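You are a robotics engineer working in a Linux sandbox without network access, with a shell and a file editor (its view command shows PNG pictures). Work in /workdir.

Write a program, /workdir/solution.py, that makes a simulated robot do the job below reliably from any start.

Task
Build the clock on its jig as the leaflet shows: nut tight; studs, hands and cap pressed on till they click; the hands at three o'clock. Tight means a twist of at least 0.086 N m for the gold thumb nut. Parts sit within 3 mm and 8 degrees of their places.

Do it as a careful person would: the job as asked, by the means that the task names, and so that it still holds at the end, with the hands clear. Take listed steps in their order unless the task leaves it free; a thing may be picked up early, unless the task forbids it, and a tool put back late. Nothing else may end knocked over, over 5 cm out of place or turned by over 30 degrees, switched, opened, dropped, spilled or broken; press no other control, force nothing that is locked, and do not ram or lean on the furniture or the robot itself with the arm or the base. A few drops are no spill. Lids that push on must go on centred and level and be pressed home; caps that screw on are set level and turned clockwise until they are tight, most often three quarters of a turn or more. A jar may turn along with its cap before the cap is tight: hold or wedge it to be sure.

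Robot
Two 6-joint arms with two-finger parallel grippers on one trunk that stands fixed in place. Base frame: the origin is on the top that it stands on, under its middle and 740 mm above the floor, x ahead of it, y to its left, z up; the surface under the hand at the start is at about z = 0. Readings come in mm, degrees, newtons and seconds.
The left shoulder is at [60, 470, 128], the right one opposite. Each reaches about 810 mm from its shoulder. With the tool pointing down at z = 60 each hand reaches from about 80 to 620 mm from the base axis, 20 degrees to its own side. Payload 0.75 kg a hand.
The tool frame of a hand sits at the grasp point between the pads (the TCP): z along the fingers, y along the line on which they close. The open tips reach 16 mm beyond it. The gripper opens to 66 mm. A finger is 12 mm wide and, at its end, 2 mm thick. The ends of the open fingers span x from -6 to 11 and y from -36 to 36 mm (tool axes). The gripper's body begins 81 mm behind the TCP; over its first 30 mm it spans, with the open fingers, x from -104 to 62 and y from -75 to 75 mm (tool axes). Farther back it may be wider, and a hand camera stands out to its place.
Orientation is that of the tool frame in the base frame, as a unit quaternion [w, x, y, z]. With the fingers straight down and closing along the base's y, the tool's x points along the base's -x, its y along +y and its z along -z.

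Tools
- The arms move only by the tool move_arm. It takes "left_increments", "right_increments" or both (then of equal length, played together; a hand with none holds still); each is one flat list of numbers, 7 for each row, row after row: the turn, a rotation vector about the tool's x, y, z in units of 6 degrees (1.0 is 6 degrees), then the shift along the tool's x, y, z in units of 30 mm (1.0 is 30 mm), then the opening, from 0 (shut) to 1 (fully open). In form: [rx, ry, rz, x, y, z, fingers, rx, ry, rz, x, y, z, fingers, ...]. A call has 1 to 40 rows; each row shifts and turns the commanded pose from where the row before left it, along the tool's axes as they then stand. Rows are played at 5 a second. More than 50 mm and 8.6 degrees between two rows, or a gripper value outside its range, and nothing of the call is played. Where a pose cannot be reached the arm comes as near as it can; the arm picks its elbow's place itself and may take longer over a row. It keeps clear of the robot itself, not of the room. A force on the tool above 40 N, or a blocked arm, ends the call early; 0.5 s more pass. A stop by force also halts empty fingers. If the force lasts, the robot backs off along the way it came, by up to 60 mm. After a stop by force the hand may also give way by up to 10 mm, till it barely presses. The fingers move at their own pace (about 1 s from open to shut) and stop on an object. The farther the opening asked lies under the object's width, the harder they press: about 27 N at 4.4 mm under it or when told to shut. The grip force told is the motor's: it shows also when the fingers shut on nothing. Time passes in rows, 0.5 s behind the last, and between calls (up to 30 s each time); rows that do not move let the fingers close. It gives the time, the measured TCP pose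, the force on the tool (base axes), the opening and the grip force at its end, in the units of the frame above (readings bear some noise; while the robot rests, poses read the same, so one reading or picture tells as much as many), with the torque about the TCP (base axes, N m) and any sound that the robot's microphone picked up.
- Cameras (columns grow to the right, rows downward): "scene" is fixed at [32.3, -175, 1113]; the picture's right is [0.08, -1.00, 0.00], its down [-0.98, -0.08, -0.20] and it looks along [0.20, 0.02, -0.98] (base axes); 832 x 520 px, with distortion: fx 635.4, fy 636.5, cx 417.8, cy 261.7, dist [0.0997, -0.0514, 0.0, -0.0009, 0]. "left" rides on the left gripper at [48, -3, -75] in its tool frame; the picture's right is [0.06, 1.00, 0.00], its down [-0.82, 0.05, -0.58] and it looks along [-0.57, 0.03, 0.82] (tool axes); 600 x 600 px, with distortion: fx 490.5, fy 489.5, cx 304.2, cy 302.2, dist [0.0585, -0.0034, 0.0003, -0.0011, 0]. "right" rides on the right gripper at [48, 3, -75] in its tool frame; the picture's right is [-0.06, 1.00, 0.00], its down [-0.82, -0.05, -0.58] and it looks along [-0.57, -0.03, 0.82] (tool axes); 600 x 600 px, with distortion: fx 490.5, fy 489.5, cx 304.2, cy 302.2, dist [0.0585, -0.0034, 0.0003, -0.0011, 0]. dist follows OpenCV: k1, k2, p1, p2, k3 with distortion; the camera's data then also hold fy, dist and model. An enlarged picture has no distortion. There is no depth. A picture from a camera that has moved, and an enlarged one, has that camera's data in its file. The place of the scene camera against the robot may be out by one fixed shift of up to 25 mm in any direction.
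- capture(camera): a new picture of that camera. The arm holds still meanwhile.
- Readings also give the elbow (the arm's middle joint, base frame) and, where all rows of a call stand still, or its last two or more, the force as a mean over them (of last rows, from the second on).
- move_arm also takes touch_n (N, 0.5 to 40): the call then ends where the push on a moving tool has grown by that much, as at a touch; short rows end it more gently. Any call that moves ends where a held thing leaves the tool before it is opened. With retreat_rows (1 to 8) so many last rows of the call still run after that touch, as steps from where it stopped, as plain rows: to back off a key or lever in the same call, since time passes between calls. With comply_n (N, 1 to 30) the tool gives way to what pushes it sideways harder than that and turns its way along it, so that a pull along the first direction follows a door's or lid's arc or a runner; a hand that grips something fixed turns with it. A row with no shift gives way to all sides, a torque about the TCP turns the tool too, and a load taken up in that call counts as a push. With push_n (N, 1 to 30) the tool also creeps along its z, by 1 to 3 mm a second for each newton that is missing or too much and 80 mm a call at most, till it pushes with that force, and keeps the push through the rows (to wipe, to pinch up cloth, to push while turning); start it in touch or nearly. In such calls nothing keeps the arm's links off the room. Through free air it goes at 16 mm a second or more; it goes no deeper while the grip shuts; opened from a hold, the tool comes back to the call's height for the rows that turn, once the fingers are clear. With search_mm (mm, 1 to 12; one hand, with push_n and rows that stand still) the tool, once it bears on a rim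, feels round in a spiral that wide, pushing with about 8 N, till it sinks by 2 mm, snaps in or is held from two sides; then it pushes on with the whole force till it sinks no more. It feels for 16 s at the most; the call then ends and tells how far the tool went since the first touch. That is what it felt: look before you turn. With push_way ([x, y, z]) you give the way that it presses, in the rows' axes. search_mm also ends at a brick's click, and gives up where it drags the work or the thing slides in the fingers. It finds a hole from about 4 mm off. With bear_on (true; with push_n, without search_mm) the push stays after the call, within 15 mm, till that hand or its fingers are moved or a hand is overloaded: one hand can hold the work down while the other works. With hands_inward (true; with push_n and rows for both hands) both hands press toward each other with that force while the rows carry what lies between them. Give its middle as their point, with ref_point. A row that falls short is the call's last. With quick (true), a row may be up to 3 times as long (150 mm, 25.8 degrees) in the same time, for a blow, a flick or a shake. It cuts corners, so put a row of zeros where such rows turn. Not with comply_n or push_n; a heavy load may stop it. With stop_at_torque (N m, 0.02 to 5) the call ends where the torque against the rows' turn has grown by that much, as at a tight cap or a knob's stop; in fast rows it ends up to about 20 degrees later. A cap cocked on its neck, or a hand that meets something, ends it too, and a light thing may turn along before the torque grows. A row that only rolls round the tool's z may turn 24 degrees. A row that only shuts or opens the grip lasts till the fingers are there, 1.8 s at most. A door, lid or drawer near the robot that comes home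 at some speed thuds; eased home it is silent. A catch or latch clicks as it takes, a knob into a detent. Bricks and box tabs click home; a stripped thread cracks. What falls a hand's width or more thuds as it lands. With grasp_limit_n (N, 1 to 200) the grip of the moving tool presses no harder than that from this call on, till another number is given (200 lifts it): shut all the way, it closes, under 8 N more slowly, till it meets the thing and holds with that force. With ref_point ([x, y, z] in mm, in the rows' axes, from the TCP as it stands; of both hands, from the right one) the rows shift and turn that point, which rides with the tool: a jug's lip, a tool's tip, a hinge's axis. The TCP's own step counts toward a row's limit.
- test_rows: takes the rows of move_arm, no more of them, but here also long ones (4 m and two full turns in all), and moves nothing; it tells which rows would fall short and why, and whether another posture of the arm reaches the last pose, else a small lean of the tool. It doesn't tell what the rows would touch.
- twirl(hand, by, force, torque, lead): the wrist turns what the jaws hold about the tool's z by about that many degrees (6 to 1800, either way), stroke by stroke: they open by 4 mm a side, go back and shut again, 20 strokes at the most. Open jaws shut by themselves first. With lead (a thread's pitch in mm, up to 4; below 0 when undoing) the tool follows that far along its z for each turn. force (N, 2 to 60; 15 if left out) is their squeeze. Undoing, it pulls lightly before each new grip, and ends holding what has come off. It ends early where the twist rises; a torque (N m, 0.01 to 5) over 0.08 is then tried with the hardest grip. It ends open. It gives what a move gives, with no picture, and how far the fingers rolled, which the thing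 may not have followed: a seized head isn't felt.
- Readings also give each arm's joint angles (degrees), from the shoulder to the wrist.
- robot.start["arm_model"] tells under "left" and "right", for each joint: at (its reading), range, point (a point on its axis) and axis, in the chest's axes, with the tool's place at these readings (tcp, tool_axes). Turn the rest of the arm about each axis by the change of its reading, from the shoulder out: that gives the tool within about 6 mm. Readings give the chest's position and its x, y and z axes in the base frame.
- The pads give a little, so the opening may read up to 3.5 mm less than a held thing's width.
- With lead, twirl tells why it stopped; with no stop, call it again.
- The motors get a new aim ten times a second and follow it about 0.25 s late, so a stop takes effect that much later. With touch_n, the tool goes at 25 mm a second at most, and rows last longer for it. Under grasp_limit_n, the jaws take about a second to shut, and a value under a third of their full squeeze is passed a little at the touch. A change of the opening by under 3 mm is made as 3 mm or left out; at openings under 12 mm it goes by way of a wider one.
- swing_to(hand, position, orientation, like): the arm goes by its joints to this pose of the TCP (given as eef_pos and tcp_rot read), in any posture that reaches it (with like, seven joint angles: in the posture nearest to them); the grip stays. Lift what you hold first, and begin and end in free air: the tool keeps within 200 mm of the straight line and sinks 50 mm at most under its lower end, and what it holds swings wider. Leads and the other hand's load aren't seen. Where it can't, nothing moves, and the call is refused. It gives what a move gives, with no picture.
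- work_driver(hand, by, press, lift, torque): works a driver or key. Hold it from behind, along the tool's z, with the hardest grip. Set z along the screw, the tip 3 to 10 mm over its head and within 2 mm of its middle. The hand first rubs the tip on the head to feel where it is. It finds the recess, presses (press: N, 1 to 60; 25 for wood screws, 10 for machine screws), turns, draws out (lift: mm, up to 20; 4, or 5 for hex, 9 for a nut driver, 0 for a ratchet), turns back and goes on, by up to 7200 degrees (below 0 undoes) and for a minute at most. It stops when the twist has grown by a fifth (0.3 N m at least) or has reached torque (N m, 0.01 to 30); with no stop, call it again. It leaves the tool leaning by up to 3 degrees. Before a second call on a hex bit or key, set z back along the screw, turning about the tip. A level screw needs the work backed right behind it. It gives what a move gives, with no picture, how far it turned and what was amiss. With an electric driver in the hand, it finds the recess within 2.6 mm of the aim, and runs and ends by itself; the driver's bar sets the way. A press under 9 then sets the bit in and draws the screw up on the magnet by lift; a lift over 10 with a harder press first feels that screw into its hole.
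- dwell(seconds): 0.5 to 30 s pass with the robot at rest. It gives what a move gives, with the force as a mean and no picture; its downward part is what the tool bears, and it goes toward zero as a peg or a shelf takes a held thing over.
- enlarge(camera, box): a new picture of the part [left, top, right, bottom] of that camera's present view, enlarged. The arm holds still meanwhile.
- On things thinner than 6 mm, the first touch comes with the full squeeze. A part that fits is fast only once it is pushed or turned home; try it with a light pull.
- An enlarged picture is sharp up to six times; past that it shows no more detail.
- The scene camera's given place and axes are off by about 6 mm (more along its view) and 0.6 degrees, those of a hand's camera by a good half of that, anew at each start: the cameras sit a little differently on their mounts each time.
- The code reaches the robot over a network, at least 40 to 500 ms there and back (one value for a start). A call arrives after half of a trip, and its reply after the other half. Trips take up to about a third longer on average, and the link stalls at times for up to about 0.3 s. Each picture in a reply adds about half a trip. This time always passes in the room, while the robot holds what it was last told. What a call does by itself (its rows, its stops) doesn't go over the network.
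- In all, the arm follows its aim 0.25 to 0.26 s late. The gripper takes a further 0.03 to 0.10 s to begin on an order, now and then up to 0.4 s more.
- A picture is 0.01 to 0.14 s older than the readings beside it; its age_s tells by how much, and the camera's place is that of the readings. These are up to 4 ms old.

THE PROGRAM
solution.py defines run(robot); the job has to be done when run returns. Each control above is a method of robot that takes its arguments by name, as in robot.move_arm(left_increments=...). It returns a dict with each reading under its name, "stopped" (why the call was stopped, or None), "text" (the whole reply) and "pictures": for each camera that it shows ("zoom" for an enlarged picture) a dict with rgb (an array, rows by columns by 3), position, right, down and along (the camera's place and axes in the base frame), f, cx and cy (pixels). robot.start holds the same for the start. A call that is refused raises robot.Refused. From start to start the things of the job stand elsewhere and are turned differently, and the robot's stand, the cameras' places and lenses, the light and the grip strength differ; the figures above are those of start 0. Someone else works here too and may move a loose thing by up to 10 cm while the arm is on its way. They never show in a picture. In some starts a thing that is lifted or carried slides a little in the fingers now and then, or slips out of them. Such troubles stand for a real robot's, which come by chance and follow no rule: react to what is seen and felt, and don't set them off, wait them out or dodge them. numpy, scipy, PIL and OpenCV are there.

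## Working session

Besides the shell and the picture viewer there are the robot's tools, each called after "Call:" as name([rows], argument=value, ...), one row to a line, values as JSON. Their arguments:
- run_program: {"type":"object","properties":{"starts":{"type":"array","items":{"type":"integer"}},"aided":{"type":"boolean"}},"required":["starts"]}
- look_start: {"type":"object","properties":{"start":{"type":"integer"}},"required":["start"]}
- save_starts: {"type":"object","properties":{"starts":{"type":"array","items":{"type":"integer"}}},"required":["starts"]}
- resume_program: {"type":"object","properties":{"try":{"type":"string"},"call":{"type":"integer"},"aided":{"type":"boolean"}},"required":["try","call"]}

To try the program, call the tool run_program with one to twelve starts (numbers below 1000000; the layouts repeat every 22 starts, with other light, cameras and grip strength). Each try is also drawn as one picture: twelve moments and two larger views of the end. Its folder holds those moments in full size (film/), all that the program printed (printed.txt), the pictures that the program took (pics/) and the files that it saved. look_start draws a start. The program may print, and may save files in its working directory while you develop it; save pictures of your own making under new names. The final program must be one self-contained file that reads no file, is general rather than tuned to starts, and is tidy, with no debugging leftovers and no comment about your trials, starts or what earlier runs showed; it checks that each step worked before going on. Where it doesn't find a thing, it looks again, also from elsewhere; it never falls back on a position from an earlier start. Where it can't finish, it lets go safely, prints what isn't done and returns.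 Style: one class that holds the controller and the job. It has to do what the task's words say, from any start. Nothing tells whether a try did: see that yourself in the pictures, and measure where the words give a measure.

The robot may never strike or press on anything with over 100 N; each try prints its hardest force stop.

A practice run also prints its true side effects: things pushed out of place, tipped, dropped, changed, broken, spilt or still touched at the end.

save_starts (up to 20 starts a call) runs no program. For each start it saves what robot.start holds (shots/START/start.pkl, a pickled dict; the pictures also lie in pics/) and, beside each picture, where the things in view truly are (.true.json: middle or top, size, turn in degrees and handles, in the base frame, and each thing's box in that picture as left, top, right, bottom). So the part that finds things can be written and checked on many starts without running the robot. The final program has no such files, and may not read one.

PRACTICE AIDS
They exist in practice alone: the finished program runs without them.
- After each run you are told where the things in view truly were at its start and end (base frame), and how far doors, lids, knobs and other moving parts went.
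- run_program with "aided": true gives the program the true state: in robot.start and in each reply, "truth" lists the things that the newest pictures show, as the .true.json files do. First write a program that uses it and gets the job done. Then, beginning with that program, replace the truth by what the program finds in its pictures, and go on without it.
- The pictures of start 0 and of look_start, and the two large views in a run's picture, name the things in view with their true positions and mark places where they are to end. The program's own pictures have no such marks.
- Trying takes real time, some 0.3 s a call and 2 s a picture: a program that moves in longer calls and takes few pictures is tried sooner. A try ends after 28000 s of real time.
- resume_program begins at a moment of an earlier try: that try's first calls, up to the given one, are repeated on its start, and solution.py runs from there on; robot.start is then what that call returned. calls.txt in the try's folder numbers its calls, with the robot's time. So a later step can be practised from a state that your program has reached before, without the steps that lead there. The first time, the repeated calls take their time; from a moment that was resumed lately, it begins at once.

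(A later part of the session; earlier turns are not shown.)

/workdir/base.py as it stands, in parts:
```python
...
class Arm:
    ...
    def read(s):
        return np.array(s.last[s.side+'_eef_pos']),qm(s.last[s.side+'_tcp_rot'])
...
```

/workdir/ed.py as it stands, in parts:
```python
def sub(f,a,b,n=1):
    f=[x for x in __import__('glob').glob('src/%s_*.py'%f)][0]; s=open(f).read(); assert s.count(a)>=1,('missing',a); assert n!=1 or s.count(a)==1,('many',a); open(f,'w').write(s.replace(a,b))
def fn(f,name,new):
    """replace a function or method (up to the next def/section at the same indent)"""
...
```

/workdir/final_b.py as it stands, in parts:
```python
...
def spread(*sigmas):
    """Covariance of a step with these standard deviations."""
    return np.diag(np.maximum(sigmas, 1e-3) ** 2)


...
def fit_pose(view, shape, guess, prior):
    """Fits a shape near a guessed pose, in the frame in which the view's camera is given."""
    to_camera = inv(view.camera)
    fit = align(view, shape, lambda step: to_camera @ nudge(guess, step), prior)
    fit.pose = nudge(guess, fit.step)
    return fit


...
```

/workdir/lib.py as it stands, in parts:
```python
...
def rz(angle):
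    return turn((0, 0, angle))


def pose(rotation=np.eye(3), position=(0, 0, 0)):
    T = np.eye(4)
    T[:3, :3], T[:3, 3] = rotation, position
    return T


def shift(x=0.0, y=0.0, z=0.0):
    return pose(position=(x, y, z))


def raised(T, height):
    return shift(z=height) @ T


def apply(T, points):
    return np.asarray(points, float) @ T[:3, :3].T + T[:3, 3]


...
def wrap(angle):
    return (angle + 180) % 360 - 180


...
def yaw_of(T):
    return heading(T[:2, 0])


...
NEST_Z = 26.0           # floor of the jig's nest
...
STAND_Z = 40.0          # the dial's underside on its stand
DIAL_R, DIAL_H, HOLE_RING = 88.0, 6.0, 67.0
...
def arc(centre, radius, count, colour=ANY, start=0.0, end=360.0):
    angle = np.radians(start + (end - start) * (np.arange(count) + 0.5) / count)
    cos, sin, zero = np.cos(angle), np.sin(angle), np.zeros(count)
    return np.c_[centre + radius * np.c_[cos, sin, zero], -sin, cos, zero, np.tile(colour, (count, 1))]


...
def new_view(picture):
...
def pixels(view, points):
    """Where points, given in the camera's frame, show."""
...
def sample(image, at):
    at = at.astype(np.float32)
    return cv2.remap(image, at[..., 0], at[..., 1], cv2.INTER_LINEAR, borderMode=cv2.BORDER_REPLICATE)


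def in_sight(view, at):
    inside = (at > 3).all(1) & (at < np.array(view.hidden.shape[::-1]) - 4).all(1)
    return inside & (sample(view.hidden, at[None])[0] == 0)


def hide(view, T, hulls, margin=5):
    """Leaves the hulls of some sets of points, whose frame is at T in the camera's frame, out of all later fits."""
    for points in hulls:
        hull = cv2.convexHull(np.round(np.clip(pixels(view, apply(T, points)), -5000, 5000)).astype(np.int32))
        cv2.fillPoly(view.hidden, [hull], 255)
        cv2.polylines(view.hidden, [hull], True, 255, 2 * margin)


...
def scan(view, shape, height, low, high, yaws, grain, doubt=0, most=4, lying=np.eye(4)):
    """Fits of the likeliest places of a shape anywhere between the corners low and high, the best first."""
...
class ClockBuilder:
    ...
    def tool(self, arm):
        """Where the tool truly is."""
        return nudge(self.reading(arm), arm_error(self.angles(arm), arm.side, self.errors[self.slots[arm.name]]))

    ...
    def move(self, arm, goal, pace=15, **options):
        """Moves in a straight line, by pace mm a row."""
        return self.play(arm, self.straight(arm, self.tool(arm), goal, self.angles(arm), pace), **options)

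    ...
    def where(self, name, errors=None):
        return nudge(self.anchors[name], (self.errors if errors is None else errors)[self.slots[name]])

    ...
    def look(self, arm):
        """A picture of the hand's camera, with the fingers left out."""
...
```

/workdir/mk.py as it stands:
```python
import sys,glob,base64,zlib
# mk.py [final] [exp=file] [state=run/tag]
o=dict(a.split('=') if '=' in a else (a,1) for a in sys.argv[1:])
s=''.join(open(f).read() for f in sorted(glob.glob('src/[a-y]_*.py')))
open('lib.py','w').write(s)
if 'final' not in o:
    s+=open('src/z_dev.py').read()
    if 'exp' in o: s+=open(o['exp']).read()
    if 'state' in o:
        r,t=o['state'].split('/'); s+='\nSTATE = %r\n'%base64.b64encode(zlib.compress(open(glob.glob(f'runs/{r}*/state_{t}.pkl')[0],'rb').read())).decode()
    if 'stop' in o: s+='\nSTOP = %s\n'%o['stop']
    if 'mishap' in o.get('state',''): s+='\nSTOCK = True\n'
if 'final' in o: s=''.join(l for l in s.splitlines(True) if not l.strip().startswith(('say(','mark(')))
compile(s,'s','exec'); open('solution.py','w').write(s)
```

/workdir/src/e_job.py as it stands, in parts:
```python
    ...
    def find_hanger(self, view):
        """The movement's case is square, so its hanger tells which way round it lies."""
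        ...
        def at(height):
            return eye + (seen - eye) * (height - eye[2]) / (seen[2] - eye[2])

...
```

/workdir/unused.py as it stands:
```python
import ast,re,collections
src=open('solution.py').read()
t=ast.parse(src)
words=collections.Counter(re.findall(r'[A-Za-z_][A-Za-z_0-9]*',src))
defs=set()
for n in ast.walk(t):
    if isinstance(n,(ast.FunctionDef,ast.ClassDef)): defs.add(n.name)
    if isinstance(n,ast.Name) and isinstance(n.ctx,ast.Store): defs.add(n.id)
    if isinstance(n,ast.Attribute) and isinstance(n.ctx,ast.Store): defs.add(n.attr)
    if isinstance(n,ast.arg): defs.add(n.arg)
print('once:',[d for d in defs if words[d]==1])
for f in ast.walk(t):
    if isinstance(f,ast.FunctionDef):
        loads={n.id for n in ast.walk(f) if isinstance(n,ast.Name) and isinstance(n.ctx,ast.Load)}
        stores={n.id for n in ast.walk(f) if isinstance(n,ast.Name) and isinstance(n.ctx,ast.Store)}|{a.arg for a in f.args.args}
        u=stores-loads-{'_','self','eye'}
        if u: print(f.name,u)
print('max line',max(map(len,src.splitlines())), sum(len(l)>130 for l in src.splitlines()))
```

View /workdir/v/a.png

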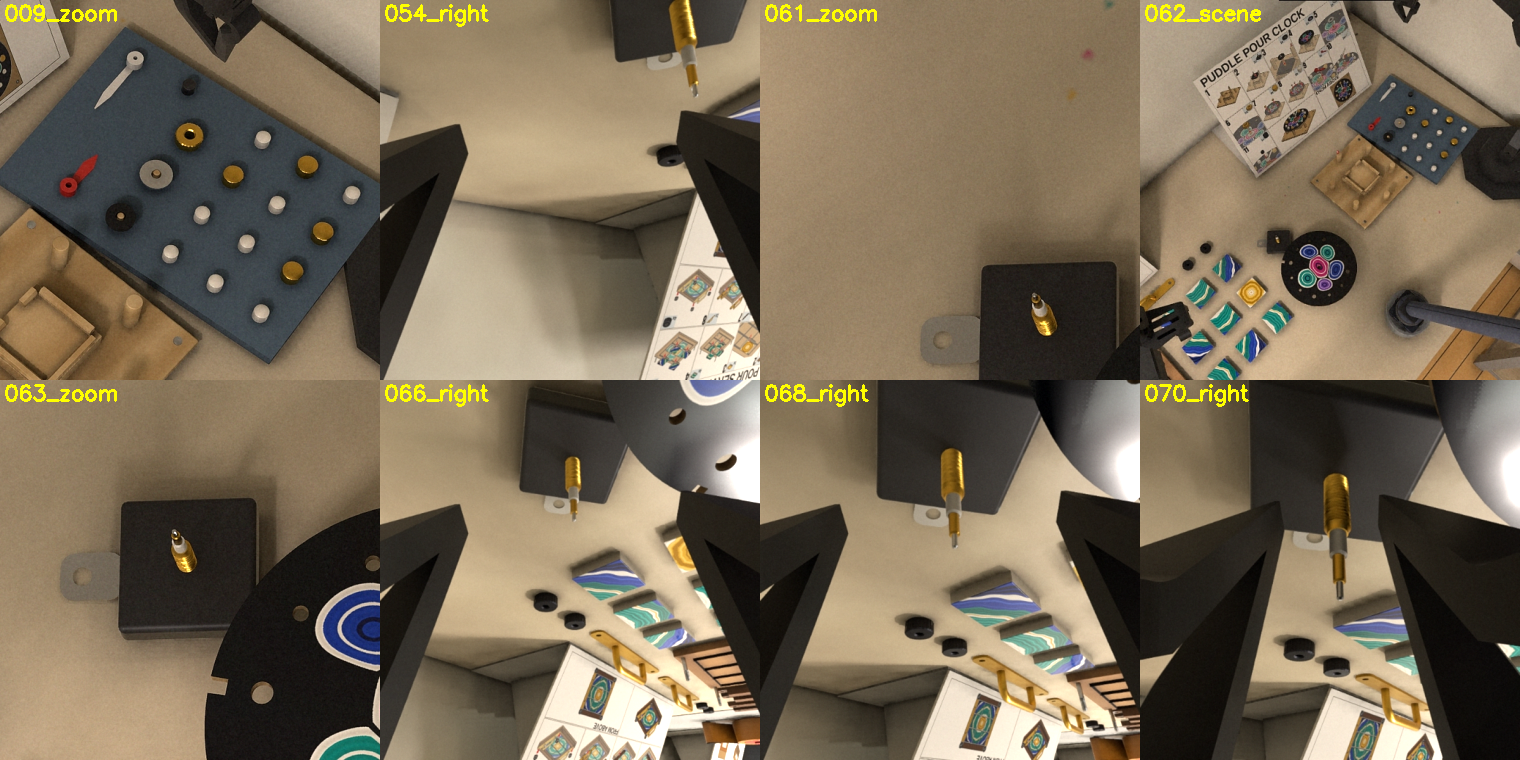

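```bash
cd /workdir && sed -n '1106,1181p' solution.py; sed -n '395,440p' solution.py; grep -n "def new_view" -A45 solution.py | head -90
```

```text
    def find(self, name):
        """Finds one of the big things, if need be with the arms moved aside, and gives a close picture of it."""
        view = self.search(name)
        for place in ASIDES:
            if not view:
                for arm in (self.right, self.left):
                    self.swing(arm, self.aside(arm, place))
                view = self.search(name)
        if not view:
            raise Unfinished("the %s was not found" % name)
        return view

    def find_hanger(self, view):
        """The movement's case is square, so its hanger tells which way round it lies."""
        def contrast(turned):
            T = inv(view.camera) @ self.where("movement") @ pose(rz(turned))
            on, *beside = (sample(view.image[..., :3], pixels(view, apply(T, [[(x, y, 1) for x in range(40, 49) for y in ys]])))[0].mean(0)
                           for ys in ((-7, 7), (14, 16), (-14, -16)))
            return min(abs(np.log(on / off)).mean() + 3 * np.log(on / off) @ (-1, 0, 1) for off in beside)

        self.anchors["movement"] = self.anchors["movement"] @ pose(rz(max((0, 90, 180, 270), key=contrast)))

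    def sort_studs(self, view):
        """The four yellowest studs are the gold ones."""
        studs = [part for part in self.parts if KINDS[part.name].peg]
        tops = np.array([apply(inv(view.camera) @ self.place_of(stud), (0, 0, 10)) for stud in studs])
        red, _, blue, _ = sample(cv2.blur(view.image, (9, 9)), pixels(view, tops)[None])[0].T
        for rank, index in enumerate(np.argsort(blue / (red + 1))):
            studs[index].name = "gold stud" if rank < 4 else "pearl stud"

    def find_leaflet(self):
        """Sets the space behind the jig that the arms keep out of by how the leaflet stands in it."""
        jig = shift(*self.where("jig")[:3, 3])
        fit = fit_pose(self.overlook(), leaflet_shape, jig @ shift(185), spread(20, 40, 3, 0.5, 1.5, 4))
        self.leaflet = nudge(shift(185), fit.step * (1, 1, 0, 0, 0, 1) * (fit.match > 0.55))

    def survey(self):
        """Finds the things, then looks at them with each hand from several sides, which shows the arms' errors."""
        for name in ("dial", "jig", "movement"):
            self.find(name)
        self.sort_studs(self.find("mat"))
        self.find_leaflet()
        self.stand = self.where("dial")[:3, 3]
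        for arm in (self.right, self.left):
            self.swing(arm, self.aside(arm, ASIDES[1]))
            self.calibrate(arm)
        for arm, views in ((self.left, (("dial", -60, 0), ("dial", -130, -35), ("jig", -70, -20), ("dial", 0, -35))),
                           (self.right, (("dial", 60, 0), ("dial", 0, -35), ("jig", -40, -35), ("jig", 45, 0)))):
            for name, yaw, lean in views:
                self.travel(arm, backed(tool_at((*self.where(name)[:2, 3], 40), yaw, lean), THINGS[name].radius - 10), opening=OPEN)
                self.observe(self.look(arm), name)
            self.park(arm)

    def take_stock(self):
        """Checks that the big things are where they were, and finds those that are not."""
        for arm in (self.left, self.right):
            self.park(arm)
        carried = {"dial": ("jig", "movement"), "movement": ("movement",)}
        followers = [name for done in self.built for name in carried.get(done, ())]
        for name in THINGS:
            if name not in followers:
                self.doubt(name, 1, 1, 0, 0, 0, 0.5)
                if not self.closer(name):
                    self.find(name)
        if "jig" in followers:
            self.believe("jig", raised(self.where("dial"), -DIAL_Z), 1, 1, 0, 0, 0, 1)
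        if "movement" in followers:
            self.believe("movement", self.nest(), 0.6, 0.6, 0, 0, 0, 1)

    @staticmethod
    def aside(arm, place):
        return tool_at(np.multiply(place, (1, -arm.side, 1)), 20 * arm.side)

    def park(self, arm):
        self.travel(arm, self.aside(arm, ASIDES[0] if arm is self.right else ASIDES[1]))

    parts += [arc(rz(90 * k) @ (82.5, 82.5, 8), 3.9, 12, -WOOD) for k in range(4)]
    parts += [arc(post + (0, 0, POST_Z + 0.3), 6.9, 12) for post in POSTS[1:]]
    return np.vstack(parts)


def shaft_shape(eye):
    """The movement's stepped shaft."""
    steps = ((4.25, CASE_H, 38.5, WARM), (2.7, 38.5, 47.3, COOL), (1.5, 47.3, 55.3, WARM), (0.7, 55.3, SHAFT_TOP, COOL))
    return np.vstack([arc((0, 0, low), radius, 8, colour, heading(eye) - 75, heading(eye) + 75) for radius, low, _, colour in steps]
                     + [drum(eye, radius, low, high, colour, 18, far=False, near=False) for radius, low, high, colour in steps[::2]])


def movement_shape(eye, colour=COOL + DARK, sunk=False):
    """The hanger points along x."""
    hanger = np.vstack([line((33, -10.1, 1), (47, -10.1, 1), 4, COOL), line((54.1, -3, 1), (54.1, 3, 1), 3, COOL),
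                        line((47, 10.1, 1), (33, 10.1, 1), 4, COOL), arc((45, 0, 1), 3.8, 10, WARM)])
    over_case = hanger[:, :3] + (eye - hanger[:, :3]) * CASE_H / eye[2]
    return np.vstack([slab(eye, 28, 28, 0, CASE_H, colour, 16, 3, sunk), shaft_shape(eye), hanger[abs(over_case[:, :2]).max(1) > 29]])


def held_movement_shape(eye):
    return movement_shape(eye, COOL + DARK / 4)


def nested_movement_shape(eye):
    return movement_shape(eye, COOL + DARK / 4, sunk=True)


MOVEMENT_HULLS = [np.array(list(itertools.product((-29, 29), (-29, 29), (0, CASE_H)))),
                  np.array(list(itertools.product((28, 55), (-12, 12), (0, 2))))]


def hole_place(hour):
    return rz(-30 * hour) @ (HOLE_RING, 0, DIAL_H)


def ring_outline(ring, scale, colour, count=24):
    x, y, a, b, angle, cos3, sin3 = ring

    def at(t):
        size = scale * (1 + (cos3 * np.cos(3 * t) + sin3 * np.sin(3 * t)) / 100)
        return np.c_[a * size * np.cos(t), b * size * np.sin(t), 0 * t] @ rz(angle).T + (x, y, DIAL_H)

    around = np.arange(count) * 2 * np.pi / count
    ahead = at(around + 1e-4) - at(around)
    return np.c_[at(around), ahead / norm(ahead, axis=1)[:, None], np.tile(colour, (count, 1))]
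497:def new_view(picture):
498-    left, _, right = np.linalg.svd(np.array([picture["right"], picture["down"], picture["along"]], float).T)
499-    image = cv2.GaussianBlur(picture["rgb"].astype(np.float32), (0, 0), 0.9)
500-    image *= 170 / max(np.percentile(image, 95), 85)
501-    warmth = 60 * np.log((image[..., 0] + 15) / (image[..., 2] + 15))       # hardly changed by shadows
502-    return SimpleNamespace(
503-        image=np.dstack([image, warmth]), camera=pose(left @ right, picture["position"]),
504-        focal=np.array([picture["f"], picture.get("fy", picture["f"])]), centre=np.array([picture["cx"], picture["cy"]]),
505-        lens=np.array(picture.get("dist", np.zeros(5)), float), hidden=np.zeros(image.shape[:2], np.uint8))
506-
507-
508-def pixels(view, points):
509-    """Where points, given in the camera's frame, show."""
510-    depth = np.maximum(points[..., 2], 1)
511-    x, y = points[..., 0] / depth, points[..., 1] / depth
512-    k1, k2, p1, p2 = view.lens[:4]
513-    r2 = np.minimum(x * x + y * y, 1)
514-    k = 1 + k1 * r2 + k2 * r2 * r2
515-    return np.stack([x * k + 2 * p1 * x * y + p2 * (r2 + 2 * x * x),
516-                     y * k + p1 * (r2 + 2 * y * y) + 2 * p2 * x * y], -1) * view.focal + view.centre
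517-
518-
519-def sample(image, at):
520-    at = at.astype(np.float32)
521-    return cv2.remap(image, at[..., 0], at[..., 1], cv2.INTER_LINEAR, borderMode=cv2.BORDER_REPLICATE)
522-
523-
524-def in_sight(view, at):
525-    inside = (at > 3).all(1) & (at < np.array(view.hidden.shape[::-1]) - 4).all(1)
526-    return inside & (sample(view.hidden, at[None])[0] == 0)
527-
528-
529-def hide(view, T, hulls, margin=5):
530-    """Leaves the hulls of some sets of points, whose frame is at T in the camera's frame, out of all later fits."""
531-    for points in hulls:
532-        hull = cv2.convexHull(np.round(np.clip(pixels(view, apply(T, points)), -5000, 5000)).astype(np.int32))
533-        cv2.fillPoly(view.hidden, [hull], 255)
534-        cv2.polylines(view.hidden, [hull], True, 255, 2 * margin)
535-
536-
537-def from_above(view, low, high, grain):
538-    """The view as a camera in the same place would have it that looks straight down on the bench
539-    between the corners low and high, with grain mm to a pixel."""
540-    eye = view.camera[:3, 3]
541-    x, y = np.meshgrid(np.arange(high[0], low[0], -grain), np.arange(high[1], low[1], -grain), indexing="ij")
542-    at = pixels(view, apply(inv(view.camera), np.stack([x, y, 0 * x], -1)))
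```

```bash
cd /workdir && sed -n '670,712p' solution.py; grep -n "^THINGS" -A8 solution.py; grep -n "def fit_pose" -A10 solution.py; cat runs/049_start149/pics/063_zoom.json; echo; grep -n "def travel" -B42 -A32 solution.py
```

```text
def scan(view, shape, height, low, high, yaws, grain, doubt=0, most=4, lying=np.eye(4)):
    """Fits of the likeliest places of a shape anywhere between the corners low and high, the best first."""
    above = from_above(view, np.subtract(low, 60 * grain), np.add(high, 60 * grain), grain)
    slope, to_camera = slopes(above, 1), inv(above.camera)
    middle, half = np.r_[np.add(low, high) / 2, height], np.subtract(high, low) / 2
    pitch = grain * (1 - height / above.camera[2, 3])
    reach = int(max(half) / pitch)
    way = (reach - np.arange(2 * reach + 1)) * pitch
    maps = []
    for yaw in yaws:
        T = to_camera @ pose(rz(yaw), middle) @ lying
        outline = shape(inv(T)[:3, 3])
        maps.append(match_map(slope, *drawn(above, T, outline), outline[:, 6:], reach))
    scores, turns = np.max(maps, 0) * np.outer(abs(way) <= half[0], abs(way) <= half[1]), np.argmax(maps, 0)
    fits = []
    for _ in range(most):
        _, score, _, (column, row) = cv2.minMaxLoc(scores)
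        cv2.circle(scores, (column, row), 10, 0, -1)
        guess = pose(rz(yaws[turns[row, column]]), middle + (way[row], way[column], 0)) @ lying
        fits.append(fit_pose(view, shape, guess, spread(grain, grain, doubt, 0, 0, 4 * (len(yaws) > 1))))
        fits[-1].score = score / len(outline)
    return sorted(fits, key=lambda fit: -fit.match * fit.score)


# -------------------------------------------------------------------------------------- the job

class Unfinished(Exception):
    """A step of the job could not be done."""


class Mishap(Exception):
    """Something went wrong that another attempt may put right."""


class ClockBuilder:
    """The controller and the job."""

    def __init__(self, robot):
        self.robot, self.reply = robot, robot.start
        self.right, self.left = self.new_arm("right", 1), self.new_arm("left", -1)
        doubts = {"right": ARM_DOUBT, "left": ARM_DOUBT, "scene": np.array([15, 15, 18, 0.6, 0.6, 0.6]),
                  **{name: np.zeros(6) for name in THINGS}}
        ends = np.cumsum([len(doubt) for doubt in doubts.values()])
284:THINGS = {"dial": SimpleNamespace(heights=[STAND_Z], yaws=range(0, 360, 5), radius=105, match=0.45),
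285-          "jig": SimpleNamespace(heights=[0], yaws=range(-30, 31, 2), radius=125, match=0.45),
286-          "mat": SimpleNamespace(heights=[0], yaws=range(-39, 40, 3), radius=170, match=0.45),
287-          "movement": SimpleNamespace(heights=[0, NEST_Z + NEST_WALL], yaws=range(0, 90, 6), radius=70, match=0.5)}
288-# Places for the left hand that are out of the scene camera's way; those for the right hand are mirrored.
289-ASIDES = [(420, 470, 280), (300, 380, 190), (70, 185, 150)]
290-
291-# The places of the kit's mat, from its middle.
292-PEGS = [(30, 72, 20), (30, 18, 20)]
662:def fit_pose(view, shape, guess, prior):
663-    """Fits a shape near a guessed pose, in the frame in which the view's camera is given."""
664-    to_camera = inv(view.camera)
665-    fit = align(view, shape, lambda step: to_camera @ nudge(guess, step), prior)
666-    fit.pose = nudge(guess, fit.step)
667-    return fit
668-
669-
670-def scan(view, shape, height, low, high, yaws, grain, doubt=0, most=4, lying=np.eye(4)):
671-    """Fits of the likeliest places of a shape anywhere between the corners low and high, the best first."""
672-    above = from_above(view, np.subtract(low, 60 * grain), np.add(high, 60 * grain), grain)
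{"position": [18.4, 223.5, 1100.5], "right": [-0.7351, -0.678, 0.0], "down": [-0.6277, 0.6806, -0.3778], "along": [0.2562, -0.2777, -0.9259], "f": 3768.6, "cx": 846.0, "cy": -156.3, "age_s": 0.074}
827-        self.covariance[slots, slots] += (1 - kept ** 2) * PLAY ** 2
828-
829-    def straight(self, arm, start, goal, near, pace):
830-        step = gap(goal, start)
831-        count = int(max(norm(step[:3]) / pace, norm(step[3:]) / min(pace / 2, 7.5))) + 1
832-        path = [near]
833-        for k in range(count):
834-            path.append(self.angles_for(arm, nudge(start, step * (k + 1) / count), path[-1]))
835-        return path[1:]
836-
837-    def move(self, arm, goal, pace=15, **options):
838-        """Moves in a straight line, by pace mm a row."""
839-        return self.play(arm, self.straight(arm, self.tool(arm), goal, self.angles(arm), pace), **options)
840-
841-    def settle(self, arm, goal, within=0.5, tries=6):
842-        """Corrects the tool's place by the first three joints till it is within a distance of the goal."""
843-        for _ in range(tries):
844-            off, q = tips_of(goal) - tips_of(self.tool(arm)), self.angles(arm)
845-            if norm(gap(goal, self.tool(arm))[3:]) > 1.2 or norm(off) > 8:
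846-                self.move(arm, goal, 8)
847-            elif norm(off * (1, 1, 0.6)) > within:
848-                self.play(arm, [q + np.r_[np.linalg.solve(jacobian(q, arm.side)[:3, :3], off), 0, 0, 0]])
849-            else:
850-                break
851-
852-    def swing(self, arm, goal):
853-        """Goes to a pose given outright, after which the commanded pose is known."""
854-        x, y, z, w = Rotation.from_matrix(goal[:3, :3]).as_quat()
855-        like = np.insert(posture(goal, arm.side, self.angles(arm)), 2, 0)
856-        try:
857-            self.call("swing_to", hand=arm.name, position=goal[:3, 3].tolist(), orientation=[w, x, y, z], like=like.tolist())
858-        except self.robot.Refused:
859-            return
860-        arm.command, arm.adrift = goal, False
861-        if self.reply["stopped"]:
862-            self.halted(arm)
863-
864-    def fingers(self, arm, opening, **options):
865-        arm.opening = opening
866-        self.call("move_arm", **{arm.name + "_increments": [0] * 6 + [opening / OPEN]}, **options)
867-        return self.width(arm)
868-
869:    def travel(self, arm, goal, height=105, opening=None, pace=40):
870-        """Goes up till the fingers are above a height, across by the joints, and down."""
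871-        width = max(self.width(arm), opening or 0)
872-        for _ in range(3):
873-            start, q = self.tool(arm), self.angles(arm)
874-            routes = []
875-            for extra, bow in ((0, 0), (30, 0), (70, 0), (30, 10), (130, 0), (70, 22)):
876-                up, over = (self.aloft(arm, T, height + extra - lowest(T, width)) for T in (start, goal))
877-                first, last = self.angles_for(arm, up, q), self.angles_for(arm, over, posture(goal, arm.side))
878-                across = self.sweep(arm, first, last, bow, height + extra, width, pace)
879-                ends = min(self.room(arm, first), self.room(arm, last), 15)
880-                routes.append((min(self.room(arm, at) for at in across) - ends, up, across, over))
881-                if routes[-1][0] > -3:
882-                    break
883-            _, up, across, over = max(routes, key=lambda route: route[0])
884-            rise = self.straight(arm, start, up, q, 0.7 * pace) if up[2, 3] > start[2, 3] + 1 else []
885-            if arm.adrift:
886-                self.play(arm, rise or [q], learn=0)
887-                self.swing(arm, arm.command)
888-                rise = []
889-            if self.play(arm, rise + across + self.straight(arm, over, goal, across[-1], 0.5 * pace), opening, 0):
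890-                arm.adrift = norm(gap(self.tool(arm), goal)[:3]) > 4.5
891-                return
892-            height = lowest(self.tool(arm), width) + 30
893-        raise Unfinished("the %s arm was stopped on its way" % arm.name)
894-
895-    def aloft(self, arm, T, rise):
896-        """The tool raised, and also farther out where it would come too near the arm's foot."""
897-        def lifted(slant, rise):
898-            return shift(*rz(heading(T[:3, 3] - shoulder(arm.side))) @ (slant, 0, 1) * max(rise, 0)) @ T
899-
900-        return lifted(max((0, 0.3, 0.6), key=lambda slant: min(
901-            self.ease(arm, lifted(slant, rise)), 3 * from_foot(self.as_read(arm, lifted(slant, 20)), arm.side), 15)), rise)
```

```bash
cd /workdir && cat > h1.py <<'E'
import glob,json,pickle,cv2,numpy as np
from multiprocessing import Pool
from lib import *
def load(f):
    p=json.load(open(f[:-4]+'.json')); p['rgb']=cv2.imread(f)[...,::-1]; return new_view(p)
def one(f):
    v=load(f); h,w=v.hidden.shape
    d=v.camera[:3,:3]@np.r_[(np.array([w/2,h/2])-v.centre)/v.focal,1]; c=v.camera[:3,3]-d*v.camera[2,3]/d[2]
    fits=scan(v,movement_shape,0,c[:2]-12,c[:2]+12,range(0,90,6),0.8,15,2)
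    return f,fits[0].match,fits[0].pose
if __name__=='__main__':
    seen={}
    for d in sorted(glob.glob('runs/0[34]*')):
        f=d+'/pics/007_zoom.png'
        if glob.glob(f): seen[d.split('start')[1]]=f
    fs=list(seen.values())+['runs/049_start149/pics/063_zoom.png']
    cv2.setNumThreads(1)
    r=[x for x in Pool(8).map(one,fs)]
    print(len(r),sum(x[1]>0.55 for x in r)); r=[x for x in r if x[1]>0.55]
    pickle.dump(r,open('h1.pkl','wb'))
    print(r[-1])
E
time python3 h1.py
cat > h2.py <<'E'
from h1 import *
r=pickle.load(open('h1.pkl','rb'))
def feats(v,P):
    T=inv(v.camera)@P
    g=lambda pts: sample(v.image[...,:3],pixels(v,apply(T,[pts])))[0].mean(0)
    on,a,b=(g([(x,y,1) for x in range(40,49) for y in ys]) for ys in ((-7,7),(14,16),(-14,-16)))
    hole=g([(45+x,y,1) for x in (-1,0,1) for y in (-1,0,1)]); tip=g([(x,y,1) for x in (57,59) for y in range(-4,5)])
    return np.array([[np.log(on/o).mean(),3*np.log(on/o)@(-1,0,1),abs(np.log(on/o)).mean()] for o in (a,b,hole,tip)])
out=[]
for f,m,P in r:
    v=load(f); k=min(range(4),key=lambda k:abs(wrap(yaw_of(P)+90*k-(90 if '007' in f else 45))))
    out.append([feats(v,P@pose(rz(90*(k+j)))) for j in range(4)])
out=np.array(out); np.save('h2.npy',out)
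np.set_printoptions(precision=2,suppress=True,linewidth=200)
c=(out[...,1]+out[...,2])
old=c[...,:2].min(-1)
print('old right',np.percentile(old[:,0],[0,5,50,95,100]),'wrong',np.percentile(old[:-1,1:].max(1),[0,5,50,95,100]),'last',old[-1])
for i,n in enumerate(('a','b','hole','tip')):
    print(n,'bright',np.percentile(out[:,0,i,0],[0,5,50,95,100]),'cool',np.percentile(out[:,0,i,1],[0,5,50,95,100]))
print(out[-1,:,:,:2].reshape(4,-1))
E
python3 h2.py
```

```text
96 93
('runs/049_start149/pics/063_zoom.png', np.float64(0.7737226277372263), array([[ 7.15009143e-01, -6.99115102e-01,  2.08894807e-07,
         3.26970004e+02],
       [ 6.99115102e-01,  7.15009143e-01,  6.82224778e-08,
         8.09028333e+01],
       [-1.97057062e-07,  9.72618192e-08,  1.00000000e+00,
        -6.85312609e+00],
       [ 0.00000000e+00,  0.00000000e+00,  0.00000000e+00,
         1.00000000e+00]]))
old right [0.45 0.47 0.54 0.65 0.72] wrong [0.   0.01 0.03 0.06 0.08] last [0.57 0.06 1.   0.04]
a bright [-0.31 -0.26 -0.12  0.08  0.11] cool [0.37 0.38 0.42 0.48 0.54]
b bright [-0.32 -0.26 -0.1   0.08  0.12] cool [0.38 0.39 0.44 0.48 0.55]
hole bright [-0.26 -0.22 -0.04  0.16  0.24] cool [0.36 0.37 0.41 0.47 0.53]
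tip bright [-0.39 -0.32 -0.17  0.03  0.06] cool [0.36 0.38 0.44 0.49 0.56]
[[-0.21  0.42 -0.11  0.46 -0.08  0.46 -0.19  0.47]
 [ 1.16  0.09 -0.07 -0.01 -0.   -0.01 -0.11 -0.  ]
 [-1.55  0.42 -0.4   0.6   0.06 -0.11  0.14 -0.06]
 [ 0.05  0.06 -0.04 -0.   -0.07 -0.01 -0.21 -0.11]]
real	0m26.967s
user	0m51.301s
sys	0m0.898s
```

```bash
cd /workdir && cat > h3.py <<'E'
from h1 import *
np.set_printoptions(precision=1,suppress=True)
for n,shape,z,yaws in (('058',dial_shape,STAND_Z,range(0,360,5)),('100',dial_shape,STAND_Z,range(0,360,5)),('063',movement_shape,0,range(0,90,6)),('007',movement_shape,0,range(0,90,6))):
    v=load(f'runs/049_start149/pics/{n}_zoom.png'); h,w=v.hidden.shape
    d=v.camera[:3,:3]@np.r_[(np.array([w/2,h/2])-v.centre)/v.focal,1]; c=v.camera[:3,3]-d*(v.camera[2,3]-z)/d[2]
    f=scan(v,shape,z,c[:2]-12,c[:2]+12,yaws,1.6,0,2)[0]
    print(n,round(f.match,2),f.pose[:3,3],round(yaw_of(f.pose),1))
E
python3 h3.py; grep -n "^DIAL_R\|^STAND_Z\|^CASE_H\|^NEST\|^JIG_Z" lib.py; grep -n "def from_post" -A14 lib.py; grep -n "def room" -A28 lib.py
```

```text
058 0.98 [203.   65.6  40. ] 33.7
100 0.98 [202.4  65.2  40. ] 33.1
063 0.69 [325.   81.7  -0. ] 44.3
007 0.67 [402.5  66.4  -0. ] 81.7
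240:JIG_Z = 8.0
241:NEST_Z = 26.0           # floor of the jig's nest
242:NEST_WALL = 7.0
247:STAND_Z = 40.0          # the dial's underside on its stand
248:DIAL_R, DIAL_H, HOLE_RING = 88.0, 6.0, 67.0
249:CASE_H, SHAFT_TOP = 16.0, 61.0
195:def from_post(points, middle, radius, top):
196-    """Distances from an upright cylinder that stands on the bench."""
197-    out, up = norm(points[:, :2] - middle[:2], axis=1) - radius, points[:, 2] - top
198-    return np.where((out > 0) & (up > 0), np.hypot(out, up), np.maximum(out, up))
199-
200-
201-def from_foot(T, side):
202-    """How far the hand stays from the eight-sided foot of its arm, beyond what the robot keeps clear."""
203-    balls = np.vstack([HAND, FINGERS])
204-    at = apply(T, balls[:, :3])
205-    x, y = abs(at - shoulder(side))[:, :2].T
206-    beside = np.max([x, y, (x + y) / np.sqrt(2)], 0) - 116 + 0.4 * np.maximum(30 - at[:, 2], 0)
207-    return (np.minimum(np.maximum(beside, at[:, 2] - 92), from_post(at, shoulder(side), 75, 160)) - balls[:, 3]).min()
208-
209-
928:    def room(self, arm, q):
929-        """The least distance of the arm from the things around it and from the ends of its joints."""
930-        true = q + self.errors[self.slots[arm.name][:6]]
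931-        at, radii = arm_balls(true, arm.side)
932-        jig, dial, movement = (self.where(name)[:3, 3] for name in ("jig", "dial", "movement"))
933-        other = self.left if arm is self.right else self.right
934-        distances = [at[:, 2] + 3, self.from_backdrop(at), from_block(at, shift(jig[0], jig[1] + 600), 165, 255, 18),
935-                     from_post(at, np.zeros(2), 22, 2000), from_post(at, np.zeros(2), 50, 70),
936-                     from_post(at, jig, 88, 54), from_post(at, jig, 4, 86), from_block(at, self.where("jig"), 95, 95, 8),
937-                     from_block(at, self.where("mat"), 145, 100, 28), from_post(at, self.stand, 36, STAND_Z + 2),
938-                     from_post(at, shoulder(other.side), 105, 450)]
939-        if self.busy != "dial":
940-            distances.append(from_post(at, dial, DIAL_R, dial[2] + DIAL_H))
941-        if self.busy != "movement":
942-            distances += [from_post(at, movement, 45, movement[2] + CASE_H), from_post(at, movement, 4, movement[2] + SHAFT_TOP)]
943-        return min((np.min(distances, 0) - radii).min(), self.from_backdrop(apply(links(true, arm.side)[-1], FINGERS[:, :3])).min(),
944-                   from_itself(q, arm.side), 2 * np.minimum(q - JOINT_RANGE[:, 0], JOINT_RANGE[:, 1] - q).min())
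945-
946-    def ease(self, arm, *tools):
947-        """How well the arm can take these tool poses; below 0 it can't."""
948-        def margin(T):
949-            q = posture(T, arm.side)
950-            beyond = max(norm((T @ inv(FLANGE))[:3, 3] - shoulder(arm.side)) - STRETCH, 0)
951-            return min(self.room(arm, q), 2 * (abs(q[4]) - 8), q[2] - 32 - beyond, 25)
952-
953-        return min(margin(self.as_read(arm, T)) for T in tools)
954-
955-    # ------------------------------------------------------------------------------------ seeing
956-
```

```bash
cd /workdir && cp -r src src_v7 && cat > e.py <<'E'
from ed import *
fn('e','find_hanger','''    def find_hanger(self, view):
        """The movement's case is square, so its hanger tells which way round it lies.  The hanger is greyer than
        what shows around it and through its eye, and about as bright; if it shows on no side, it is under the dial."""
        def likeness(turned):
            T = inv(view.camera) @ self.where("movement") @ pose(rz(turned))
            patches = [pixels(view, apply(T, list(itertools.product(xs, ys, [1])))) for xs, ys in HANGER_PATCHES]
            on, *around = (sample(view.image[..., :3], at[None])[0].mean(0) + 1 for at in patches)
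            changes = [np.log(on / off) for off, at in zip(around, patches[1:]) if in_sight(view, at).all()]
            if not changes or not in_sight(view, patches[0]).all():
                return 0.2
            return np.mean([min(3 * change @ (-1, 0, 1), 0.4) - max(abs(change.mean()) - 0.6, 0) for change in changes])

        hide(view, inv(view.camera) @ self.where("dial"), [DIAL_HULL])
        self.anchors["movement"] = self.anchors["movement"] @ pose(rz(max((0, 90, 180, 270), key=likeness)))
''') if 'def find_hanger' in open('src/e_job.py').read() else None
E
grep -ln "def find_hanger" src/*; grep -ln "^PEG_HULL\|^MOVEMENT_HULLS" src/*; grep -n "def find_hanger" -A12 src/*.py | head -20; cat ed.py; grep -n "def take_movement" -A14 src/e_job.py
```

```text
src/e_job.py
src/b_shapes.py
src/e_job.py:55:    def find_hanger(self, view):
src/e_job.py-56-        """The movement's case is square, so its hanger tells which way round it lies."""
src/e_job.py-57-        def contrast(turned):
src/e_job.py-58-            T = inv(view.camera) @ self.where("movement") @ pose(rz(turned))
src/e_job.py-59-            on, *beside = (sample(view.image[..., :3], pixels(view, apply(T, [[(x, y, 1) for x in range(40, 49) for y in ys]])))[0].mean(0)
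src/e_job.py-60-                           for ys in ((-7, 7), (14, 16), (-14, -16)))
src/e_job.py-61-            return min(abs(np.log(on / off)).mean() + 3 * np.log(on / off) @ (-1, 0, 1) for off in beside)
src/e_job.py-62-
src/e_job.py-63-        self.anchors["movement"] = self.anchors["movement"] @ pose(rz(max((0, 90, 180, 270), key=contrast)))
src/e_job.py-64-
src/e_job.py-65-    def sort_studs(self, view):
src/e_job.py-66-        """The four yellowest studs are the gold ones."""
src/e_job.py-67-        studs = [part for part in self.parts if KINDS[part.name].peg]
def sub(f,a,b,n=1):
    f=[x for x in __import__('glob').glob('src/%s_*.py'%f)][0]; s=open(f).read(); assert s.count(a)>=1,('missing',a); assert n!=1 or s.count(a)==1,('many',a); open(f,'w').write(s.replace(a,b))
def fn(f,name,new):
    """replace a function or method (up to the next def/section at the same indent)"""
    import re
    f=[x for x in __import__('glob').glob('src/%s_*.py'%f)][0]; s=open(f).read()
    m=re.search(r'^( *)def %s\('%name,s,re.M); assert m,name
    e=re.compile(r'^ {0,%d}\S'%len(m.group(1)),re.M).search(s,s.index('\n',m.start())); end=e.start() if e else len(s)
    tail=s[m.start():end]; tail=tail[len(tail.rstrip()):]
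    open(f,'w').write(s[:m.start()]+(new.strip('\n').rstrip()+tail if new.strip() else '')+s[end:])
248:    def take_movement(self, arm, yaw, lean):
249-        """Closes in on the movement by the hand's camera and lifts it by its shaft."""
250-        self.travel(arm, backed(self.movement_grip(yaw, lean), 80), opening=OPEN)
251-        self.doubt("movement", 2, 2, 2, 0, 0, 2)
252-        for distance, pace, opening in ((25, 15, OPEN), (6, 6, 30), (0, 3, 30)):
253-            if not self.observe(self.look(arm), "movement"):
254-                raise Mishap("it is not where it was")
255-            self.move(arm, backed(self.movement_grip(yaw, lean), distance), pace, opening=opening)
256-        self.grasp(arm, self.where("movement"), 8, held_movement_shape, MOVEMENT_HULLS, True)
257-        self.move(arm, raised(self.tool(arm), 20))
258-        self.look(arm)
259-
260-    def fetch_movement(self):
261-        """Brings the movement to a free spot beside the jig."""
262-        jig = self.where("jig")[:3, 3]
```

```bash
cd /workdir && cat > e.py <<'E'
from ed import *
fn('e','find_hanger','''    def find_hanger(self, view):
        """The movement's case is square, so its hanger tells which way round it lies.  The hanger is greyer than
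        what shows around it and through its eye, and about as bright; if it shows on no side, it is under the dial."""
        def likeness(turned):
            T = inv(view.camera) @ self.where("movement") @ pose(rz(turned))
            patches = [pixels(view, apply(T, list(itertools.product(xs, ys, [1])))) for xs, ys in HANGER_PATCHES]
            if not in_sight(view, patches[0]).all():
                return 0.2
            on, *around = (np.log(sample(view.image[..., :3], at[None])[0].mean(0) + 1) for at in patches if in_sight(view, at).all())
            return np.mean([min(3 * (on - off) @ (-1, 0, 1), 0.4) - max(abs((on - off).mean()) - 0.6, 0) for off in around])

        hide(view, inv(view.camera) @ self.where("dial"), [DIAL_HULL])
        self.anchors["movement"] = self.anchors["movement"] @ pose(rz(max((0, 90, 180, 270), key=likeness)))
''')
sub('b','''                  np.array(list(itertools.product((28, 55), (-12, 12), (0, 2))))]
''','''                  np.array(list(itertools.product((28, 55), (-12, 12), (0, 2))))]
# The x and y of points on the hanger, then of points left and right of it, in its eye and beyond its end.
HANGER_PATCHES = [(range(40, 49), (-7, 7)), (range(40, 49), (14, 16)), (range(40, 49), (-14, -16)),
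                  ((44, 45, 46), (-1, 0, 1)), ((57, 59), range(-4, 5))]
DIAL_HULL = np.vstack([arc(np.array([0, 0, z]), DIAL_R + 1, 36)[:, :3] for z in (0, DIAL_H)])
''')
sub('e','''        self.move(arm, raised(self.tool(arm), 20))
        self.look(arm)

    def fetch_movement''','''        away = (self.where("movement") - self.where("dial"))[:2, 3]
        self.move(arm, shift(*away * max((DIAL_R + 60) / norm(away) - 1, 0), 20) @ self.tool(arm))     # clear of the dial's rim
        self.look(arm)

    def fetch_movement''')
E
python3 e.py && python3 mk.py final && cat > h4.py <<'E'
from h1 import *
import lib,builtins
class B(ClockBuilder):
    def __init__(s,m,d): s.anchors={'movement':m,'dial':d}
    def where(s,n): return s.anchors[n]
def scores(v,P,D):
    got=[]
    def mx(*a,**k):
        if 'key' in k: got.extend(k['key'](x) for x in a[0])
        return builtins.max(*a,**k)
    lib.max=mx; B(P,D).find_hanger(v); del lib.max
    return got
def nested(d):
    for f in sorted(glob.glob(d+'/pics/0*_zoom.png'))[4:12]:
        v=load(f); h,w=v.hidden.shape
        dd=v.camera[:3,:3]@np.r_[(np.array([w/2,h/2])-v.centre)/v.focal,1]; t=(v.camera[2,3]-NEST_Z)/-dd[2]; c=v.camera[:3,3]+dd*t
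        if abs(c[1]+185)<40 and h/2/v.focal[0]*t<95:
            fit=scan(v,nested_movement_shape,NEST_Z,c[:2]-12,c[:2]+12,range(-12,13,6),0.8,15,2)[0]
            if fit.match>0.5: return f,scores(v,fit.pose,shift(200,400,40))
if __name__=='__main__':
    np.set_printoptions(precision=2,suppress=True,linewidth=200); cv2.setNumThreads(1)
    r=pickle.load(open('h1.pkl','rb')); o=[]
    for f,m,P in r:
        k=min(range(4),key=lambda k:abs(wrap(yaw_of(P)+90*k-(90 if '007' in f else 45))))
        o.append(scores(load(f),P@pose(rz(90*k)),shift(200,-400,40)))
    o=np.array(o); pc=lambda a:np.percentile(a,[0,5,50,95,100])
    print('bench right',pc(o[:,0]),'wrong',pc(o[:,1:].max(1)),'149 unmasked',o[-1],'masked',np.array(scores(load(f),P@pose(rz(90*k)),shift(204.5,65,33))))
    n=[x for x in Pool(6).map(nested,sorted(glob.glob('runs/04[034269]_*'))) if x]
    o=np.array([s for f,s in n]); print(len(o),'nest right',pc(o[:,0]),'wrong',pc(o[:,1:].max(1)))
    for f,s in n:
        if s[0]<max(s[1:])+0.15: print(f,np.array(s))
E
time python3 h4.py
```

```text
bench right [0.37 0.38 0.4  0.4  0.4 ] wrong [-0.01 -0.    0.01  0.04  0.12] 149 unmasked [ 0.4  -0.12 -0.07 -0.01] masked [ 0.4   0.2   0.2  -0.01]
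68 nest right [0.4 0.4 0.4 0.4 0.4] wrong [-0.04 -0.02  0.02  0.08  0.23]
real	0m30.320s
user	0m43.047s
sys	0m1.176s
```

```bash
cd /workdir && python3 - <<'E'
from h4 import *
np.set_printoptions(precision=2,suppress=True)
v=load('runs/049_start149/pics/097_zoom.png'); h,w=v.hidden.shape
dd=v.camera[:3,:3]@np.r_[(np.array([w/2,h/2])-v.centre)/v.focal,1]; c=v.camera[:3,3]+dd*(v.camera[2,3]-NEST_Z)/-dd[2]
f=fit_pose(v,nested_movement_shape,pose(position=c),spread(3,3,3,3,3,4)); print(f.match,np.array(scores(v,f.pose,shift(200,400,40))))
E
python3 mk.py final && python3 unused.py && cp solution.py final_c.py && diff final_b.py final_c.py
```

```text
0.8057553956834532 [-0.04 -0.08  0.4  -0.16]
once: ['__init__']
kind {'entry', 'blade', 'side', 'height', 'free', 'colour', 'grip', 'peg', 'radius', 'on_blue', 'clicks', 'bore'}
max line 139 13
424a425,428
> # The x and y of points on the hanger, then of points left and right of it, in its eye and beyond its end.
> HANGER_PATCHES = [(range(40, 49), (-7, 7)), (range(40, 49), (14, 16)), (range(40, 49), (-14, -16)),
>                   ((44, 45, 46), (-1, 0, 1)), ((57, 59), range(-4, 5))]
> DIAL_HULL = np.vstack([arc(np.array([0, 0, z]), DIAL_R + 1, 36)[:, :3] for z in (0, DIAL_H)])
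1119,1120c1123,1125
<         """The movement's case is square, so its hanger tells which way round it lies."""
<         def contrast(turned):
---
>         """The movement's case is square, so its hanger tells which way round it lies.  The hanger is greyer than
>         what shows around it and through its eye, and about as bright; if it shows on no side, it is under the dial."""
>         def likeness(turned):
1122,1124c1127,1131
<             on, *beside = (sample(view.image[..., :3], pixels(view, apply(T, [[(x, y, 1) for x in range(40, 49) for y in ys]])))[0].mean(0)
<                            for ys in ((-7, 7), (14, 16), (-14, -16)))
<             return min(abs(np.log(on / off)).mean() + 3 * np.log(on / off) @ (-1, 0, 1) for off in beside)
---
>             patches = [pixels(view, apply(T, list(itertools.product(xs, ys, [1])))) for xs, ys in HANGER_PATCHES]
>             if not in_sight(view, patches[0]).all():
>                 return 0.2
>             on, *around = (np.log(sample(view.image[..., :3], at[None])[0].mean(0) + 1) for at in patches if in_sight(view, at).all())
>             return np.mean([min(3 * (on - off) @ (-1, 0, 1), 0.4) - max(abs((on - off).mean()) - 0.6, 0) for off in around])
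1126c1133,1134
<         self.anchors["movement"] = self.anchors["movement"] @ pose(rz(max((0, 90, 180, 270), key=contrast)))
---
>         hide(view, inv(view.camera) @ self.where("dial"), [DIAL_HULL])
>         self.anchors["movement"] = self.anchors["movement"] @ pose(rz(max((0, 90, 180, 270), key=likeness)))
1319c1327,1328
<         self.move(arm, raised(self.tool(arm), 20))
---
>         away = (self.where("movement") - self.where("dial"))[:2, 3]
>         self.move(arm, shift(*away * max((DIAL_R + 60) / norm(away) - 1, 0), 20) @ self.tool(arm))     # clear of the dial's rim
```

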